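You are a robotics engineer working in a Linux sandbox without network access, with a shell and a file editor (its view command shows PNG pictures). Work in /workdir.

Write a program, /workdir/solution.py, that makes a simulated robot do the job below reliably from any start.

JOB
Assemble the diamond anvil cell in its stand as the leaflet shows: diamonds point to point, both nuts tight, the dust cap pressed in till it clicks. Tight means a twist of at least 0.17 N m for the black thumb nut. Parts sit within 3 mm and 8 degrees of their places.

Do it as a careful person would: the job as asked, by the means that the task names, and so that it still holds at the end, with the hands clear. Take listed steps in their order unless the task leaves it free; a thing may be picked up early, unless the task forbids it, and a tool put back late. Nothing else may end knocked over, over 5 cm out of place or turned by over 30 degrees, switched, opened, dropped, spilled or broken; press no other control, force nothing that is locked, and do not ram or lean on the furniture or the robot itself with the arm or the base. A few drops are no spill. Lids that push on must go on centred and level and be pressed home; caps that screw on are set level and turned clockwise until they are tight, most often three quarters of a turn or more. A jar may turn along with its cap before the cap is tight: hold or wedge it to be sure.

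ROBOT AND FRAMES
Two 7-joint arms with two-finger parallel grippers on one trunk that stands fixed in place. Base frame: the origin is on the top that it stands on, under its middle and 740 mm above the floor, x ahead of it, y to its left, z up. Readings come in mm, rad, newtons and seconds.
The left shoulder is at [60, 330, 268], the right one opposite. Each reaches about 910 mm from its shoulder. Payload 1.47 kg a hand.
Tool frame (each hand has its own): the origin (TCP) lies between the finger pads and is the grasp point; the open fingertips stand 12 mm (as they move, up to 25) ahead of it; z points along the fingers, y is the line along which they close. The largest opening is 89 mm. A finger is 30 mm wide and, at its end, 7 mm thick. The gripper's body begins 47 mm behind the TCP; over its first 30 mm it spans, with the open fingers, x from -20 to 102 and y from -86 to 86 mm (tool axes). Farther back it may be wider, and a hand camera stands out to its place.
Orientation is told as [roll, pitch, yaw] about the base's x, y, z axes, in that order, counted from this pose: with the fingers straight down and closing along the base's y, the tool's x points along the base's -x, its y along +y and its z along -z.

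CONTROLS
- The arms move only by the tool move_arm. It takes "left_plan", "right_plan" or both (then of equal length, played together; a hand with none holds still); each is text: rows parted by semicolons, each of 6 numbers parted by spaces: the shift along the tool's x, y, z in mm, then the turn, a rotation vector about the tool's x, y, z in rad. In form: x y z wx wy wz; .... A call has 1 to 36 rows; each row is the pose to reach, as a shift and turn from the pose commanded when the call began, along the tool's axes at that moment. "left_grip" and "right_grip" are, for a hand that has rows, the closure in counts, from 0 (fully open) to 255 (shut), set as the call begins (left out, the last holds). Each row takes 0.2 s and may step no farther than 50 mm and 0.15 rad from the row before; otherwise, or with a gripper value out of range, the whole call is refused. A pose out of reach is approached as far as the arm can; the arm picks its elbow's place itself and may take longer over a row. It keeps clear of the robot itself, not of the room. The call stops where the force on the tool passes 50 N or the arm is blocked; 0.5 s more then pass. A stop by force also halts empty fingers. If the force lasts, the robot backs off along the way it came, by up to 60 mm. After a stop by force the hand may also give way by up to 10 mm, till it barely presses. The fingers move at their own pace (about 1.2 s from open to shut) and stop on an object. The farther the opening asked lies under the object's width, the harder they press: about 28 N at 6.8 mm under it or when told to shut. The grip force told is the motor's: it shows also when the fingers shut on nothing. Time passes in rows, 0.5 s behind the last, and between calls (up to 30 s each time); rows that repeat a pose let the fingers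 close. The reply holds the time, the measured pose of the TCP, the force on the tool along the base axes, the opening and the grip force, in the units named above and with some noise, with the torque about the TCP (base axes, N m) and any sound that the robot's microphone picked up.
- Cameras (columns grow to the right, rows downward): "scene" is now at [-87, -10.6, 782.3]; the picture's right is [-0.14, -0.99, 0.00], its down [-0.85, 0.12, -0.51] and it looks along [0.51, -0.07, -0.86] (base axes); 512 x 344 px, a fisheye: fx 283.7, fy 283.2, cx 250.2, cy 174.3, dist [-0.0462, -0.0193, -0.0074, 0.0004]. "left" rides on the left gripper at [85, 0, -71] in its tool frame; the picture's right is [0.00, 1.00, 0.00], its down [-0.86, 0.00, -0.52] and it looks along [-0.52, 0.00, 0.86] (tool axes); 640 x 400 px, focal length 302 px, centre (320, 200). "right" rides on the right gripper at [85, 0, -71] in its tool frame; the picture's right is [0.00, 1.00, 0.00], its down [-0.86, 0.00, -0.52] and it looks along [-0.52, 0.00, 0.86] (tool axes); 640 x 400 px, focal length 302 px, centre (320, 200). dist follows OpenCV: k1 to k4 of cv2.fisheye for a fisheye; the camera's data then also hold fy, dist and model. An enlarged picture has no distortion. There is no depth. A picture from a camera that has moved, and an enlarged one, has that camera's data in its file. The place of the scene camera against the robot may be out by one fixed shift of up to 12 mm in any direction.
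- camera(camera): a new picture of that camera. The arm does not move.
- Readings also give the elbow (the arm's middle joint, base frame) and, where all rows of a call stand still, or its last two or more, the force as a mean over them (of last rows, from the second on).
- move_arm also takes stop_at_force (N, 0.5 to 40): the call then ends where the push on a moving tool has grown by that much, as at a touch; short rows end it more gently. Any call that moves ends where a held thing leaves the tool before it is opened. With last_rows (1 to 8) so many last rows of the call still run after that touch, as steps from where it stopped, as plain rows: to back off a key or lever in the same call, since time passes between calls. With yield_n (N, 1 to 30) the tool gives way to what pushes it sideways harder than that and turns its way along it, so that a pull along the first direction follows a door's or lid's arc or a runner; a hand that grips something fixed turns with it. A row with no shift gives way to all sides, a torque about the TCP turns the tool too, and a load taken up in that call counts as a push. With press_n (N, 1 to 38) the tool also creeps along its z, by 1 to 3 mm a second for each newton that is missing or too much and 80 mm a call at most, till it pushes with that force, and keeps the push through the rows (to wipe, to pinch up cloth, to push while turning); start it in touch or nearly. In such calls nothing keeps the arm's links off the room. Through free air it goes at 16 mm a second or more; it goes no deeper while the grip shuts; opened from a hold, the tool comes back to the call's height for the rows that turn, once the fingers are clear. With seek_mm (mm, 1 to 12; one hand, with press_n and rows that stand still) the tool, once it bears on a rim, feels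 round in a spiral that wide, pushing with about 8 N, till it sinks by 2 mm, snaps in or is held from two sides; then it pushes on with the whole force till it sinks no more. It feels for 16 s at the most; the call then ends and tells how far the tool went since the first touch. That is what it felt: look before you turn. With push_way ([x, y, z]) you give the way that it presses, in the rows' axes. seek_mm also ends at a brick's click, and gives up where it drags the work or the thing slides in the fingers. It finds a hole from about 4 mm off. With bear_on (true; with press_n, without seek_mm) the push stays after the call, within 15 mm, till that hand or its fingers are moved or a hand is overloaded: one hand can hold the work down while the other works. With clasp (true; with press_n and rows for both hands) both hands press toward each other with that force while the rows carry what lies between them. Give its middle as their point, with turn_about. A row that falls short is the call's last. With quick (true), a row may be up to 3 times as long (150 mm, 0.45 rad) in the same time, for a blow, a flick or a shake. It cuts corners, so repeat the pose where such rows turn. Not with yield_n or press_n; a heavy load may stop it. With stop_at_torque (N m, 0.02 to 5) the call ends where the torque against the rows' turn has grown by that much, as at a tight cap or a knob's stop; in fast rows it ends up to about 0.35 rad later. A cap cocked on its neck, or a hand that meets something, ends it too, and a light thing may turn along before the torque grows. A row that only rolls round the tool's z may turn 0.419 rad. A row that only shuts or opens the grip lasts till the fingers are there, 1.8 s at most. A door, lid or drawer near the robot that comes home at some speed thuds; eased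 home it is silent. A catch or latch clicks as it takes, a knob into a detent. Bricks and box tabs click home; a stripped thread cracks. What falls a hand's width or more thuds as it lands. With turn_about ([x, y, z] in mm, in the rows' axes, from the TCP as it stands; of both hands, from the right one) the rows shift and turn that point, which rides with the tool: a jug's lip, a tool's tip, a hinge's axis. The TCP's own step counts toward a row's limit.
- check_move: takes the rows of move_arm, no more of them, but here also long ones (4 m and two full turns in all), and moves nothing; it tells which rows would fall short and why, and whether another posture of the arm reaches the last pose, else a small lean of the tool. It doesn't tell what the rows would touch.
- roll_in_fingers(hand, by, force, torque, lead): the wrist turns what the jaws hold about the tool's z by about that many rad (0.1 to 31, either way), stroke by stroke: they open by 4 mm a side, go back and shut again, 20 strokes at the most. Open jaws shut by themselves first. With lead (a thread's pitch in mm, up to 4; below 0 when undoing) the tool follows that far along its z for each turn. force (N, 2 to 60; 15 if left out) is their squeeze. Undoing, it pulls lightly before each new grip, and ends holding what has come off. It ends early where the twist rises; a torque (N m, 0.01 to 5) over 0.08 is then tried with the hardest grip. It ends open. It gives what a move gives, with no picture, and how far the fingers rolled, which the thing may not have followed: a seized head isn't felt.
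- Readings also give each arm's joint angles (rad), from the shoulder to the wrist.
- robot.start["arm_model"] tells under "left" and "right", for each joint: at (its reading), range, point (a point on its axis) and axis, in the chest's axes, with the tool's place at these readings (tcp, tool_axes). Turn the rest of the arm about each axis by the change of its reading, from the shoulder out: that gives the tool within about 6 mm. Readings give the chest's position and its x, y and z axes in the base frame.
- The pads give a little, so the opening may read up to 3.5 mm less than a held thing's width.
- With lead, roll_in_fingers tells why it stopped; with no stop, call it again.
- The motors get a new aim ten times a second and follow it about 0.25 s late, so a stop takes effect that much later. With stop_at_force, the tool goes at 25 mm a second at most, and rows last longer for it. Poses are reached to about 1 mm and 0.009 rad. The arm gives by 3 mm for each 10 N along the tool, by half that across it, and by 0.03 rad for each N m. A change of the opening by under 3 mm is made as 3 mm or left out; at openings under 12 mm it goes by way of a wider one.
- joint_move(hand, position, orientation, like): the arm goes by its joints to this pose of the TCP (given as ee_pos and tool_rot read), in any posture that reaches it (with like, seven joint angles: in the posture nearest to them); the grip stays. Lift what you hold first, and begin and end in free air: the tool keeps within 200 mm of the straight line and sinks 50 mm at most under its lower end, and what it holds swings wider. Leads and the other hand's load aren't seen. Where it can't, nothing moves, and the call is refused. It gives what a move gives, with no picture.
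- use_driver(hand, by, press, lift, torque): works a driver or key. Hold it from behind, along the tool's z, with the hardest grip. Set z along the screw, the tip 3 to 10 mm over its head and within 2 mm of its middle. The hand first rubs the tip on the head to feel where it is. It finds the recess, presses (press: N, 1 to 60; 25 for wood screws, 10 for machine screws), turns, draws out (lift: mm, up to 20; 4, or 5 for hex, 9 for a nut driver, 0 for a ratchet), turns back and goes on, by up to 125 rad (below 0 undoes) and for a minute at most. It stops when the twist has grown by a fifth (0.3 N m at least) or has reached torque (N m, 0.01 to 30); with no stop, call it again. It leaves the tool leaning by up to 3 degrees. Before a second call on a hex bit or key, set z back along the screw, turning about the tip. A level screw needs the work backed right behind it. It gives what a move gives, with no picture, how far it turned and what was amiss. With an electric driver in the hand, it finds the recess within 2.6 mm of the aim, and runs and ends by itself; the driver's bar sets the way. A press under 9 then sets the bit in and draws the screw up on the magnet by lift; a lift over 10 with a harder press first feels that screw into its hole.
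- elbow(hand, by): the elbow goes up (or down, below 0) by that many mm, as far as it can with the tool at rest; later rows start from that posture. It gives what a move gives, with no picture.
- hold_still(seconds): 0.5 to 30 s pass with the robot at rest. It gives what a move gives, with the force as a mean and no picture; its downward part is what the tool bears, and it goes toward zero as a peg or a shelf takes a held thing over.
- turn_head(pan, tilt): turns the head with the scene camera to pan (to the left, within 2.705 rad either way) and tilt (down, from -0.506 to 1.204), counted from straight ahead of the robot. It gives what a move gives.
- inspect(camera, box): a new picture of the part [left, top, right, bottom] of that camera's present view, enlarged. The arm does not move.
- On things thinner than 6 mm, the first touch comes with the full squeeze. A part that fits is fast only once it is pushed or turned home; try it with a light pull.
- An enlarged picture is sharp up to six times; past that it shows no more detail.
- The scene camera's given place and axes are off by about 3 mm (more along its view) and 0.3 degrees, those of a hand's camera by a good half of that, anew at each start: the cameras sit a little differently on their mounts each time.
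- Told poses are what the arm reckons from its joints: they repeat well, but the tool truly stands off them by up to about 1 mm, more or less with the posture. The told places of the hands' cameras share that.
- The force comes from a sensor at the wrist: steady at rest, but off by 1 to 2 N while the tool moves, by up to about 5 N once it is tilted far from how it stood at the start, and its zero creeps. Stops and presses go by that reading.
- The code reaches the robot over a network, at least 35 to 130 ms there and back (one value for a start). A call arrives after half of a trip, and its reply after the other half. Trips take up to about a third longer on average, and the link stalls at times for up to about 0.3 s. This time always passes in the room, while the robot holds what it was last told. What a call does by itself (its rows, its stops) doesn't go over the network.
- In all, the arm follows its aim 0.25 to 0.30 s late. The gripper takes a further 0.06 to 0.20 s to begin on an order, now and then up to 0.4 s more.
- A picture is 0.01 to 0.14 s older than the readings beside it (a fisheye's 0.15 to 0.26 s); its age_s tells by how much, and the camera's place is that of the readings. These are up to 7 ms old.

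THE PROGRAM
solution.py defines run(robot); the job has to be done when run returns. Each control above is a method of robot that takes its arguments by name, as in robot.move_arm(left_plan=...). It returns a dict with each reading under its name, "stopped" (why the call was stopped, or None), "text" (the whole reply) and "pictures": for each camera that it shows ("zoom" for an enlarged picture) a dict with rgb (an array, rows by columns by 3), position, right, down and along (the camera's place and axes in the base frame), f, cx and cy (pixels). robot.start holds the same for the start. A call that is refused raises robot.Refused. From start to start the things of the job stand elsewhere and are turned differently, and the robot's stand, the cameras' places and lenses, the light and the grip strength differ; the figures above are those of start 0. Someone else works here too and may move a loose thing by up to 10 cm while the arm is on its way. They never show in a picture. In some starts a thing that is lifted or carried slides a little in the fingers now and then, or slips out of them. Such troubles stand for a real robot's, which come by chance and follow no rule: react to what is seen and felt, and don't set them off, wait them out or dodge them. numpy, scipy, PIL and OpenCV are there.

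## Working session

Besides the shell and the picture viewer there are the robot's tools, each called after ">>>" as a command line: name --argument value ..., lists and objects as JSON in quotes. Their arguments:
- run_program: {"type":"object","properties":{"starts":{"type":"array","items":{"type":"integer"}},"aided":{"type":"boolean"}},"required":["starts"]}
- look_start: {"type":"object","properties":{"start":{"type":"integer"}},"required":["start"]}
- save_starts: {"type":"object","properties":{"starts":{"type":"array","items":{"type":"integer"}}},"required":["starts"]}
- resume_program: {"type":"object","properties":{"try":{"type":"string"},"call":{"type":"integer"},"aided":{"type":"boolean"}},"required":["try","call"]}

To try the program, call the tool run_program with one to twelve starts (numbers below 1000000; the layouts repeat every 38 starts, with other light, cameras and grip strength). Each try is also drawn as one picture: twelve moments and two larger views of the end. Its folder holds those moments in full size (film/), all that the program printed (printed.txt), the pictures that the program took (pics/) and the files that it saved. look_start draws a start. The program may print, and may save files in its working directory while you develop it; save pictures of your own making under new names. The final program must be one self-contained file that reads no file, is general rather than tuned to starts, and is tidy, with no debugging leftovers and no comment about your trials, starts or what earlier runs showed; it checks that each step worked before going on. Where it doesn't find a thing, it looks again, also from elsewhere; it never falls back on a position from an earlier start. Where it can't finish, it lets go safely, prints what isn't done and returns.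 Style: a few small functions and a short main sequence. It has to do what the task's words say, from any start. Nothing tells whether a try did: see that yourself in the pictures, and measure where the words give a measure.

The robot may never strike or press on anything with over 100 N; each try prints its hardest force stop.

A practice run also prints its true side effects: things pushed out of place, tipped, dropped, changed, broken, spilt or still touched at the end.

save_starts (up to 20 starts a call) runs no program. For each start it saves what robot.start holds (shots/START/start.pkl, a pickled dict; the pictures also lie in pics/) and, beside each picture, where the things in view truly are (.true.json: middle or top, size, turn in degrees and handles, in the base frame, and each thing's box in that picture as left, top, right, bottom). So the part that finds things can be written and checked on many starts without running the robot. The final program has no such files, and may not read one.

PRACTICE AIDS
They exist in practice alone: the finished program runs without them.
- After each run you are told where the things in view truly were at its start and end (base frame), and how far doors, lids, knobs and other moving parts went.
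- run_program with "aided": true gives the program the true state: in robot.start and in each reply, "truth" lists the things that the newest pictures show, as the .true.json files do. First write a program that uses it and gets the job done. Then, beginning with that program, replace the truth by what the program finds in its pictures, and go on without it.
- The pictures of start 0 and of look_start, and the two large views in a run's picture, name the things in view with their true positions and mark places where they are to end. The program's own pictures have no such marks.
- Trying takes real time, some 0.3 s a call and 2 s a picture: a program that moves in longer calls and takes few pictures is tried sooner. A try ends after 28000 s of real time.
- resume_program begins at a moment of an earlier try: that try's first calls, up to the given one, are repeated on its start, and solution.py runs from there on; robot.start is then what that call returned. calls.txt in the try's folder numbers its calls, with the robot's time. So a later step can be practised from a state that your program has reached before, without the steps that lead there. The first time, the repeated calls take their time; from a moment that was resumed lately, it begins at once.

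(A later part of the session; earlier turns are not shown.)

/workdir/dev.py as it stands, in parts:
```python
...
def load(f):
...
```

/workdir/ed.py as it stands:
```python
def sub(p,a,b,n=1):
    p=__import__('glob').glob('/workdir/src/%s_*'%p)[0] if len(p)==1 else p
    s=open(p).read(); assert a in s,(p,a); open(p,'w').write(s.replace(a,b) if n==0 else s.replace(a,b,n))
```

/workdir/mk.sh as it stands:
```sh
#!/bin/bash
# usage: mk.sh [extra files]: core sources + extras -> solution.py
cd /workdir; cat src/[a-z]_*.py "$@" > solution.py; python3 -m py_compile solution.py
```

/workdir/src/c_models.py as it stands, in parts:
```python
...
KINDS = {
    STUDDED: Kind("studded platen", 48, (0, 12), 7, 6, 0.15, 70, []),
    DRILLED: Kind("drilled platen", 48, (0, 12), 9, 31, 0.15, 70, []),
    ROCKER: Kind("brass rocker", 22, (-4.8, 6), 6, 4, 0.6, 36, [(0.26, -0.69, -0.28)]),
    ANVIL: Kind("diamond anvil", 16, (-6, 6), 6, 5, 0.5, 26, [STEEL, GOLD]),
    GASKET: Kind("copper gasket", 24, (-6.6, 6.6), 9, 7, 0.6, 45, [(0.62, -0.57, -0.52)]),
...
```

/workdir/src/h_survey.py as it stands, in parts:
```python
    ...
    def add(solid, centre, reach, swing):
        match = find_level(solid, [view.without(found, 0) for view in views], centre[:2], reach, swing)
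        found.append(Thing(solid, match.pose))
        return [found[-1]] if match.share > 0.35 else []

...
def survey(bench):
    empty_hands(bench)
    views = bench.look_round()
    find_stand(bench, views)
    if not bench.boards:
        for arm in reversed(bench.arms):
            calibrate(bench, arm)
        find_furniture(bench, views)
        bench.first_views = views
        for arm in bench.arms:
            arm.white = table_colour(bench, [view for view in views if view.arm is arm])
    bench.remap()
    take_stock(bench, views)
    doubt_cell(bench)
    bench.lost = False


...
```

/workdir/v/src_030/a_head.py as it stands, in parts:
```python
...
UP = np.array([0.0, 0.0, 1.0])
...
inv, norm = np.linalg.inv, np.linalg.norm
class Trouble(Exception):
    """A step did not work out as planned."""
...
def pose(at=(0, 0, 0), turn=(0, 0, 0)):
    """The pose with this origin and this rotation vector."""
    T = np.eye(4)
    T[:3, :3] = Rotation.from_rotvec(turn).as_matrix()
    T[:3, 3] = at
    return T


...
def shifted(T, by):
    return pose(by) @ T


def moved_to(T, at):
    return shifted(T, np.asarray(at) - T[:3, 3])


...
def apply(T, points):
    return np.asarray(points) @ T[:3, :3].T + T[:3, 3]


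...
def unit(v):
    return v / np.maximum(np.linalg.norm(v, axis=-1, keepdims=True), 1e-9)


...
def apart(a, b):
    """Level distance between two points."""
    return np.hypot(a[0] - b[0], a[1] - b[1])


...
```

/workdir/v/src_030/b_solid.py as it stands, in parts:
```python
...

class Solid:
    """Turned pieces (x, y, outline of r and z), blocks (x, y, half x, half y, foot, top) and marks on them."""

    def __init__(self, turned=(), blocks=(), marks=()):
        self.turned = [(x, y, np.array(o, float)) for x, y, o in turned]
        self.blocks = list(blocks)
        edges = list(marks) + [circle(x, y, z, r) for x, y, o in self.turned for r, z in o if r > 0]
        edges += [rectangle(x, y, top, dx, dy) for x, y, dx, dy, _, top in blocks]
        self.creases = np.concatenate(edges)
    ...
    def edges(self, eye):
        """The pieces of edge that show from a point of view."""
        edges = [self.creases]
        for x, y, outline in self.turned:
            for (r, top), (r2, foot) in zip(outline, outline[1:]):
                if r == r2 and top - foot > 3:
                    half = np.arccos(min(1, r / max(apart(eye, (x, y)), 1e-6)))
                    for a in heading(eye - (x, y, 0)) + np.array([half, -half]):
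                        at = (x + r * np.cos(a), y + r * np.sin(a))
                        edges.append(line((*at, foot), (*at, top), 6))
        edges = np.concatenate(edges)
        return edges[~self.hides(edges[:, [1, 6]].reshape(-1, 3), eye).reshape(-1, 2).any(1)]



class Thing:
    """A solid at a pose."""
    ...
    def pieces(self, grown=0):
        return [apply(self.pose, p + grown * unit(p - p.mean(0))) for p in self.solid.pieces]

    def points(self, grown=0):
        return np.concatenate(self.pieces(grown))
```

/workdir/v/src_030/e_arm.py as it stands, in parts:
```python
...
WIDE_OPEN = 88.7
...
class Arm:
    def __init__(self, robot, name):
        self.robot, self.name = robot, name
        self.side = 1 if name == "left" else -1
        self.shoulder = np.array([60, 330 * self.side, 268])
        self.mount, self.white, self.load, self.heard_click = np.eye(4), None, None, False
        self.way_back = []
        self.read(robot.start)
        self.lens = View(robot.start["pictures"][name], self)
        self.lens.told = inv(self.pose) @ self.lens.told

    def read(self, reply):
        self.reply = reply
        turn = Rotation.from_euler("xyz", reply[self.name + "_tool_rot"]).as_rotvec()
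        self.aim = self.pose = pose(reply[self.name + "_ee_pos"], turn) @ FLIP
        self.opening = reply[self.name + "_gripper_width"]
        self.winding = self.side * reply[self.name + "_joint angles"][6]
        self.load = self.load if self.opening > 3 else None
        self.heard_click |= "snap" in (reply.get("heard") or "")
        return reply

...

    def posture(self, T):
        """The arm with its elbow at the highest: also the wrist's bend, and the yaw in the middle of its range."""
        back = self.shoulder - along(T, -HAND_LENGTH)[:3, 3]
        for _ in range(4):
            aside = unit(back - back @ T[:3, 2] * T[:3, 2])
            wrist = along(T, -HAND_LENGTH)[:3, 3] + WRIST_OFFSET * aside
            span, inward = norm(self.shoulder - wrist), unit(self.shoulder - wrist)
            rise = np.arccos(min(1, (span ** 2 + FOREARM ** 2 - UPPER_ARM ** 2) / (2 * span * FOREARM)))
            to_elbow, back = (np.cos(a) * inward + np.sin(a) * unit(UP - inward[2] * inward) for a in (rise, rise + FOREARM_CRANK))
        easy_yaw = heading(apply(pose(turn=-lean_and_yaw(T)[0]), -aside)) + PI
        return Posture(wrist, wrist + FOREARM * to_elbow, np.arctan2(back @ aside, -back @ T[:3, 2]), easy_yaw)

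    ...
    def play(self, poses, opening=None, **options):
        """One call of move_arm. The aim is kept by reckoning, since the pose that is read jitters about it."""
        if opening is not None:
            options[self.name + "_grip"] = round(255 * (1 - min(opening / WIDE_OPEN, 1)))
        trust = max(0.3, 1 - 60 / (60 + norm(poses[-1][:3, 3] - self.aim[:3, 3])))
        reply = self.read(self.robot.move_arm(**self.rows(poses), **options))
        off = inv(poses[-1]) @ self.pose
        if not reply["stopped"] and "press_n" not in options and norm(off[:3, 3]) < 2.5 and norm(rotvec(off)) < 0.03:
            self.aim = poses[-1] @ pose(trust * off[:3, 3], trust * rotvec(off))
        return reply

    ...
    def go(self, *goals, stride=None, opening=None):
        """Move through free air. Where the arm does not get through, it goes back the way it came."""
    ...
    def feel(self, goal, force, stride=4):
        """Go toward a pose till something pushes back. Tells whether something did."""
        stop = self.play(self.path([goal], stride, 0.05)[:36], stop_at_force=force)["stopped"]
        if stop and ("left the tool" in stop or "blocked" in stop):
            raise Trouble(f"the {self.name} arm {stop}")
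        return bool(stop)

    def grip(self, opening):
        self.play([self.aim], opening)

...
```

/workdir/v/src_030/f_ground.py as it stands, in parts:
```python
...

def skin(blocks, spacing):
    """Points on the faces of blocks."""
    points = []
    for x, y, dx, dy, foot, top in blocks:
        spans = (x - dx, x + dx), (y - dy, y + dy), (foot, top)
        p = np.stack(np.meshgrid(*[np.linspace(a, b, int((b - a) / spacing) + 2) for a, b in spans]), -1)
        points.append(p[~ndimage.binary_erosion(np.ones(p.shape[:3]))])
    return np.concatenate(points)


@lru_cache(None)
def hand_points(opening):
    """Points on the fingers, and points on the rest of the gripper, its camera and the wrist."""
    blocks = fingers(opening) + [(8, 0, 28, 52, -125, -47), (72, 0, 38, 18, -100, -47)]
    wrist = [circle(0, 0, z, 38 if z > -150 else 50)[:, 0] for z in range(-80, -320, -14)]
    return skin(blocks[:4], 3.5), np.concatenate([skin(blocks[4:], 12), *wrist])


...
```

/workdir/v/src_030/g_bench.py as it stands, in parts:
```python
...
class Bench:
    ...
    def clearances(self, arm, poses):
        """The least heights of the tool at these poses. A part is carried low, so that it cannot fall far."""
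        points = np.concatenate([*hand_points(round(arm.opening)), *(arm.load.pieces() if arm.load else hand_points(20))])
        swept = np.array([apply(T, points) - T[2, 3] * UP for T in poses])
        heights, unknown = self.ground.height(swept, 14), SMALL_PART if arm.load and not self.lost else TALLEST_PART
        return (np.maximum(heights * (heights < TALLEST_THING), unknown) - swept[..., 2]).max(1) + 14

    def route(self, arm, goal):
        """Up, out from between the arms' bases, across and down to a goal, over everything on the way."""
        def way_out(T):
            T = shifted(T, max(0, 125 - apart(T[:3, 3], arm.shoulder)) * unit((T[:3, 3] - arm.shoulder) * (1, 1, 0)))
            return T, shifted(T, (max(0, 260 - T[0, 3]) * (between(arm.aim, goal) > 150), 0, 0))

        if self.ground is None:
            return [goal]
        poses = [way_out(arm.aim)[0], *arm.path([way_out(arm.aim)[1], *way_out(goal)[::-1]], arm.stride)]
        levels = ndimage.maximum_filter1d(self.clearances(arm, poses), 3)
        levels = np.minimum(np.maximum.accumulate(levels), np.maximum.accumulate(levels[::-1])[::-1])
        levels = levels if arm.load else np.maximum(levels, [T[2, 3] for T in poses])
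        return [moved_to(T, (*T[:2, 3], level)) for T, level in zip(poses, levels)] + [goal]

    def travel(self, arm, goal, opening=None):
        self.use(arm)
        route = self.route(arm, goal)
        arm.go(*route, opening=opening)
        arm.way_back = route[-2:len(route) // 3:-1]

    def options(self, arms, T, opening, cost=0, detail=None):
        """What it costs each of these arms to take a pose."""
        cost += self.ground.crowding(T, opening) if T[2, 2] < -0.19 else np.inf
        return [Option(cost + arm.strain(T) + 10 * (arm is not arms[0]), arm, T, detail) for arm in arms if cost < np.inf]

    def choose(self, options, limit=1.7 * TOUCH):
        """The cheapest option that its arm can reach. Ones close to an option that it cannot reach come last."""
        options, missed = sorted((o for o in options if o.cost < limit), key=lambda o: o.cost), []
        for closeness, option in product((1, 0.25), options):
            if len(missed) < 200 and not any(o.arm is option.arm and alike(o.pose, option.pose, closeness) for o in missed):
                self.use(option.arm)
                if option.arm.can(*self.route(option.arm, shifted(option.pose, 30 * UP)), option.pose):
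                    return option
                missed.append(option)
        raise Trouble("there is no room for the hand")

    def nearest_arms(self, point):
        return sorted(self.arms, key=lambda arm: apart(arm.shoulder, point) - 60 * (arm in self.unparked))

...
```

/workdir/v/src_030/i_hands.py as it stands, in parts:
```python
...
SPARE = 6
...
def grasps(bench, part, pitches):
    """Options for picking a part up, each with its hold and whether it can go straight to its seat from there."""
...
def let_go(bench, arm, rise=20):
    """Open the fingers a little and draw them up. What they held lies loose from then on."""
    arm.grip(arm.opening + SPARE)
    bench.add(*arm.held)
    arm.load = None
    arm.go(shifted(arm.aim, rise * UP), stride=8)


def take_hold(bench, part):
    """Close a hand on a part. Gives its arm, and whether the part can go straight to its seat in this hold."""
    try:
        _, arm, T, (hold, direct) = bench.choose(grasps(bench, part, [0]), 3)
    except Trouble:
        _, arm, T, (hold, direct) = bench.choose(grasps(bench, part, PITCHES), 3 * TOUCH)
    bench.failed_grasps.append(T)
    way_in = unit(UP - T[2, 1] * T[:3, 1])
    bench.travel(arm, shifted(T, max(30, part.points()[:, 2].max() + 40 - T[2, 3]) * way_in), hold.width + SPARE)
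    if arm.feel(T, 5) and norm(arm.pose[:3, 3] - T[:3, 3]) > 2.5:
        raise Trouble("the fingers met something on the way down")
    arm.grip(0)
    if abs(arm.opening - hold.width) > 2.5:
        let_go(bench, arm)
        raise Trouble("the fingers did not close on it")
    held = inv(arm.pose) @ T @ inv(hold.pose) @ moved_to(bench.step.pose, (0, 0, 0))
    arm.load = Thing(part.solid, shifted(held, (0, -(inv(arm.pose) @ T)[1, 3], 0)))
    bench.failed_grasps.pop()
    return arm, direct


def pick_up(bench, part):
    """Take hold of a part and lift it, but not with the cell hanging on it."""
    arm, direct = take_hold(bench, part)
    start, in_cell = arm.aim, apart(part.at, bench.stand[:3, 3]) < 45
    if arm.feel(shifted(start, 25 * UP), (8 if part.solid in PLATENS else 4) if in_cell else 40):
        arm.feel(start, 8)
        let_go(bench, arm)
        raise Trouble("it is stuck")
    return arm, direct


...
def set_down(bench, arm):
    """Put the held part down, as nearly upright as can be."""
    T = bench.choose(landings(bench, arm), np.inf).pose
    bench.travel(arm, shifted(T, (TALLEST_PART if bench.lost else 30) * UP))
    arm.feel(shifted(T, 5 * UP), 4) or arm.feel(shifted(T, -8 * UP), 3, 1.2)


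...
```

```bash
cd /workdir && python3 - <<'E'
from ed import sub
sub('b','''        return np.concatenate(self.pieces(grown))
''','''        return np.concatenate(self.pieces(grown))

    def box(self):
        """Points all over the box round a part."""
        low, high = (end(np.concatenate(self.solid.pieces), 0) for end in (np.min, np.max))
        return apply(self.pose, skin([(0, 0, *high[:2], low[2], high[2])], 10))
''')
s=open('src/f_ground.py').read()
i=s.index('def skin'); j=s.index('@lru_cache')
skin=s[i:j]; open('src/f_ground.py','w').write(s[:i]+s[j:])
sub('b','class Solid:',skin+'class Solid:')
sub('b',''').any(1)]



class Thing''',''').any(1)]


class Thing''')
sub('g','''*(arm.load.pieces() if arm.load else hand_points(20))])''','''*([arm.load.box()] if arm.load else hand_points(20))])''')
sub('g','''        levels = levels if arm.load else np.maximum(levels, [T[2, 3] for T in poses])
''','''        levels = np.maximum(levels, min(arm.aim[2, 3], goal[2, 3]) if arm.load else [T[2, 3] for T in poses])
''')
sub('g','''shifted(option.pose, 30 * UP)), option.pose)''','''option.arm.above(option.pose, 30)), option.pose)''')
sub('e','''    def posture(self, T):''','''    def off_base(self, T, room):
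        """The level shift that brings a pose this far from the axis of the arm's base, if it is nearer."""
        return max(0, room - apart(T[:3, 3], self.shoulder)) * unit((T[:3, 3] - self.shoulder) * (1, 1, 0))

    def above(self, T, by):
        """The pose from which the fingers come down to T: in the plane of their pads, and off the arm's base."""
        way = UP + self.off_base(T, 130) / 28
        return shifted(T, by * unit(way - way @ T[:3, 1] * T[:3, 1]))

    def posture(self, T):''')
sub('g','''            T = shifted(T, max(0, 125 - apart(T[:3, 3], arm.shoulder)) * unit((T[:3, 3] - arm.shoulder) * (1, 1, 0)))
''','''            T = shifted(T, arm.off_base(T, 125))
''')
sub('e','''        self.opening = reply[self.name + "_gripper_width"]
        self.winding = self.side * reply[self.name + "_joint angles"][6]
        self.load = self.load if self.opening > 3 else None
''','''        if self.load and (abs(reply[self.name + "_gripper_width"] - self.opening) > 3 or "left the tool" in reply["text"]):
            self.load = None
        self.opening = reply[self.name + "_gripper_width"]
        self.winding = self.side * reply[self.name + "_joint angles"][6]
''')
sub('e','''        self.way_back = []
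        self.read''','''        self.way_back, self.shut = [], False
        self.read''')
sub('e','''            options[self.name + "_grip"] = round(255 * (1 - min(opening / WIDE_OPEN, 1)))
''','''            options[self.name + "_grip"], self.shut = round(255 * (1 - min(opening / WIDE_OPEN, 1))), opening == 0
''')
sub('i','''    arm.grip(arm.opening + SPARE)
    bench.add(*arm.held)
    arm.load = None
    arm.go(shifted(arm.aim, rise * UP), stride=8)''','''    bench.add(*arm.held)
    arm.load = None
    arm.grip(arm.opening + SPARE)
    arm.go(arm.above(arm.aim, rise), stride=8)''')
sub('i','''    try:
        _, arm, T, (hold, direct) = bench.choose(grasps(bench, part, [0]), 3)''','''    bench.nearest_arms(part.at)[0].grip(KINDS[part.solid].width + SPARE)
    try:
        _, arm, T, (hold, direct) = bench.choose(grasps(bench, part, [0]), 3)''')
sub('i','''    way_in = unit(UP - T[2, 1] * T[:3, 1])
    bench.travel(arm, shifted(T, max(30, part.points()[:, 2].max() + 40 - T[2, 3]) * way_in), hold.width + SPARE)
    if arm.feel(T, 5) and norm(arm.pose[:3, 3] - T[:3, 3]) > 2.5:
        raise Trouble("the fingers met something on the way down")''','''    bench.travel(arm, arm.above(T, max(30, part.points()[:, 2].max() + 40 - T[2, 3])), hold.width + SPARE)
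    arm.feel(T, 5)
    if norm(arm.pose[:3, 3] - T[:3, 3]) > 2.5:
        arm.go(arm.above(arm.aim, 20), stride=8)
        raise Trouble("the fingers did not get down to it")''')
sub('i','''arm.feel(shifted(start, 25 * UP), (8''','''arm.feel(arm.above(start, 25), (8''')
sub('i','''    for arm in bench.arms:
        if arm.load:
            arm.grip(0)
        if arm.load:
            set_down(bench, arm)
            let_go(bench, arm)
''','''    """Put down what the hands hold. What has slipped into an unknown hold is lowered where it is."""
    for arm in [arm for arm in bench.arms if arm.shut]:
        arm.grip(0)
        if arm.load:
            set_down(bench, arm)
        elif arm.opening > 3:
            arm.feel(moved_to(arm.aim, (*arm.aim[:2, 3], 0)), 3)
        let_go(bench, arm, 70)
''')
E
grep -h "left the tool" runs/030_start*/log.txt | head -3 | cut -c1-400; sed -n '136,172p' runs/030_start7/log.txt | grep -v 'no:' | cut -c1-190 | sed -E 's/ +/ /g' | head -32
```

```text
      #140 move_arm {} [355.7, -49.4, 68.8] F [1.7, 0.1, 0.0] w 19.0 {'stopped': 'stopped in row 16 (left hand): the held thing left the tool; the commanded pose is now the measured one'}
!! studded platen: the left arm stopped in row 16 (left hand): the held thing left the tool; the commanded pose is now the measured one
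      #475 move_arm {} [312.2, -55.9, 106.7] F [0.0, -0.4, -0.2] w 0.0 {'stopped': 'stopped in row 8 (right hand): the held thing left the tool; the commanded pose is now the measured one'}
== step 4 ANVIL call 482 t 931.0 real 1370 cpu 248
 examine k62 [335.5 -43.6 61. ] -> ANVIL [335.8 -43.4 61.8] t180 h164 err [-0.2 0.6 -0.2] true t180 | ANVIL:72/0.73 ANVIL:74/0.74
== step 5 PIN call 488 t 946.1 real 1386 cpu 250
 examine k63 [355.9 -32.3 52. ] -> PIN [355.3 -32.1 51.7] t0 h-0 err [ 0.3 0.9 -0.3] true t0 | PIN:60/0.77 PIN:60/0.77 PIN:58/0.76
== step 6 PIN call 494 t 955.5 real 1396 cpu 251
 examine k64 [ 362.6 -127.3 4.4] -> PIN [ 362.5 -127.2 4.4] t90 h-49 err [0.5 0.8 0.4] true t90 | PIN:7/0.39x PIN:102/0.79x PIN:85/0.71
 take_hold right cost 39.2 [ 383.7 -151.2 26.1] lean [33.8 29.7] yaw -49 hold phi 45 at [ 7.3 0. 38. ] w8 direct True 2s
 #507 move_arm {'stop_at_force': 5} [384.0, -150.6, 36.7] F [0.2, -0.4, 0.7] w 14.0 {'stopped': 'touch'}
!! guide pin: the fingers met something on the way down
-- survey PIN call 507 t 984.7 real 1438 cpu 262
look round k65
 examine k66 [315.2 -54.8 56. ] -> None | PIN:7/0.42x PIN:27/0.48x PIN:-11/0.27x
 examine k67 [ 364 -130 7] -> None | PIN:1/0.36x PIN:103/0.78x
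 examine k68 [328 -74 25] -> None | PIN:-0/0.35x PIN:10/0.50x
 examine k69 [344 -16 25] -> None | PIN:19/0.46x PIN:30/0.50x PIN:30/0.50x
 examine k70 [ 398.3 -180.2 11.9] -> PIN [ 362.6 -127.1 4.2] t91 h-49 err [0.6 0.9 0.2] true t90 | PIN:7/0.41x PIN:86/0.70 PIN:86/0.70
== step 4 ANVIL call 554 t 1071.2 real 1564 cpu 294
 examine k71 [335.6 -43.5 61. ] -> ANVIL [335.7 -43.3 61.7] t180 h-180 err [-0.3 0.7 -0.3] true t180 | ANVIL:97/0.86 ANVIL:96/0.85
== step 5 PIN call 560 t 1084.2 real 1577 cpu 296
 examine k72 [356. -32.2 52. ] -> PIN [355.3 -32.3 52.1] t0 h-0 err [0.3 0.7 0.1] true t0 | PIN:74/0.83 PIN:74/0.83 PIN:71/0.82
== step 6 PIN call 566 t 1093.6 real 1589 cpu 298
 examine k73 [ 362.6 -127.1 4.2] -> PIN [ 362.5 -127.2 4.1] t90 h-49 err [0.5 0.8 0.1] true t90 | PIN:1/0.35x PIN:57/0.62x PIN:104/0.79
 take_hold right cost 42.2 [ 389.2 -149.8 23.6] lean [13.8 30.2] yaw -53 hold phi 60 at [19.9 0. 34.7] w8 direct True 3s
 #579 move_arm {'stop_at_force': 5} [391.0, -147.9, 34.8] F [-0.2, -0.3, 1.1] w 14.0 {'stopped': 'touch'}
!! guide pin: the fingers met something on the way down
-- survey PIN call 579 t 1121.6 real 1626 cpu 307
look round k74
 examine k75 [315.2 -55. 56. ] -> None | PIN:6/0.41x PIN:12/0.42x PIN:-11/0.28x
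 examine k76 [ 398.3 -180.2 11.9] -> None | PIN:-13/0.28x PIN:78/0.70x PIN:78/0.70x
 examine k77 [ 396.9 -228.2 11.9] -> None | PIN:-11/0.26x PIN:14/0.54x PIN:14/0.54x
 examine k78 [ 246 -258 14] -> None | PIN:-34/0.14x PIN:87/0.71x
 examine k79 [ 248 -208 14] -> None | PIN:7/0.39x PIN:99/0.76x
```

```bash
cd /workdir && ./mk.sh devlib.py
```

```text
(no output)
```

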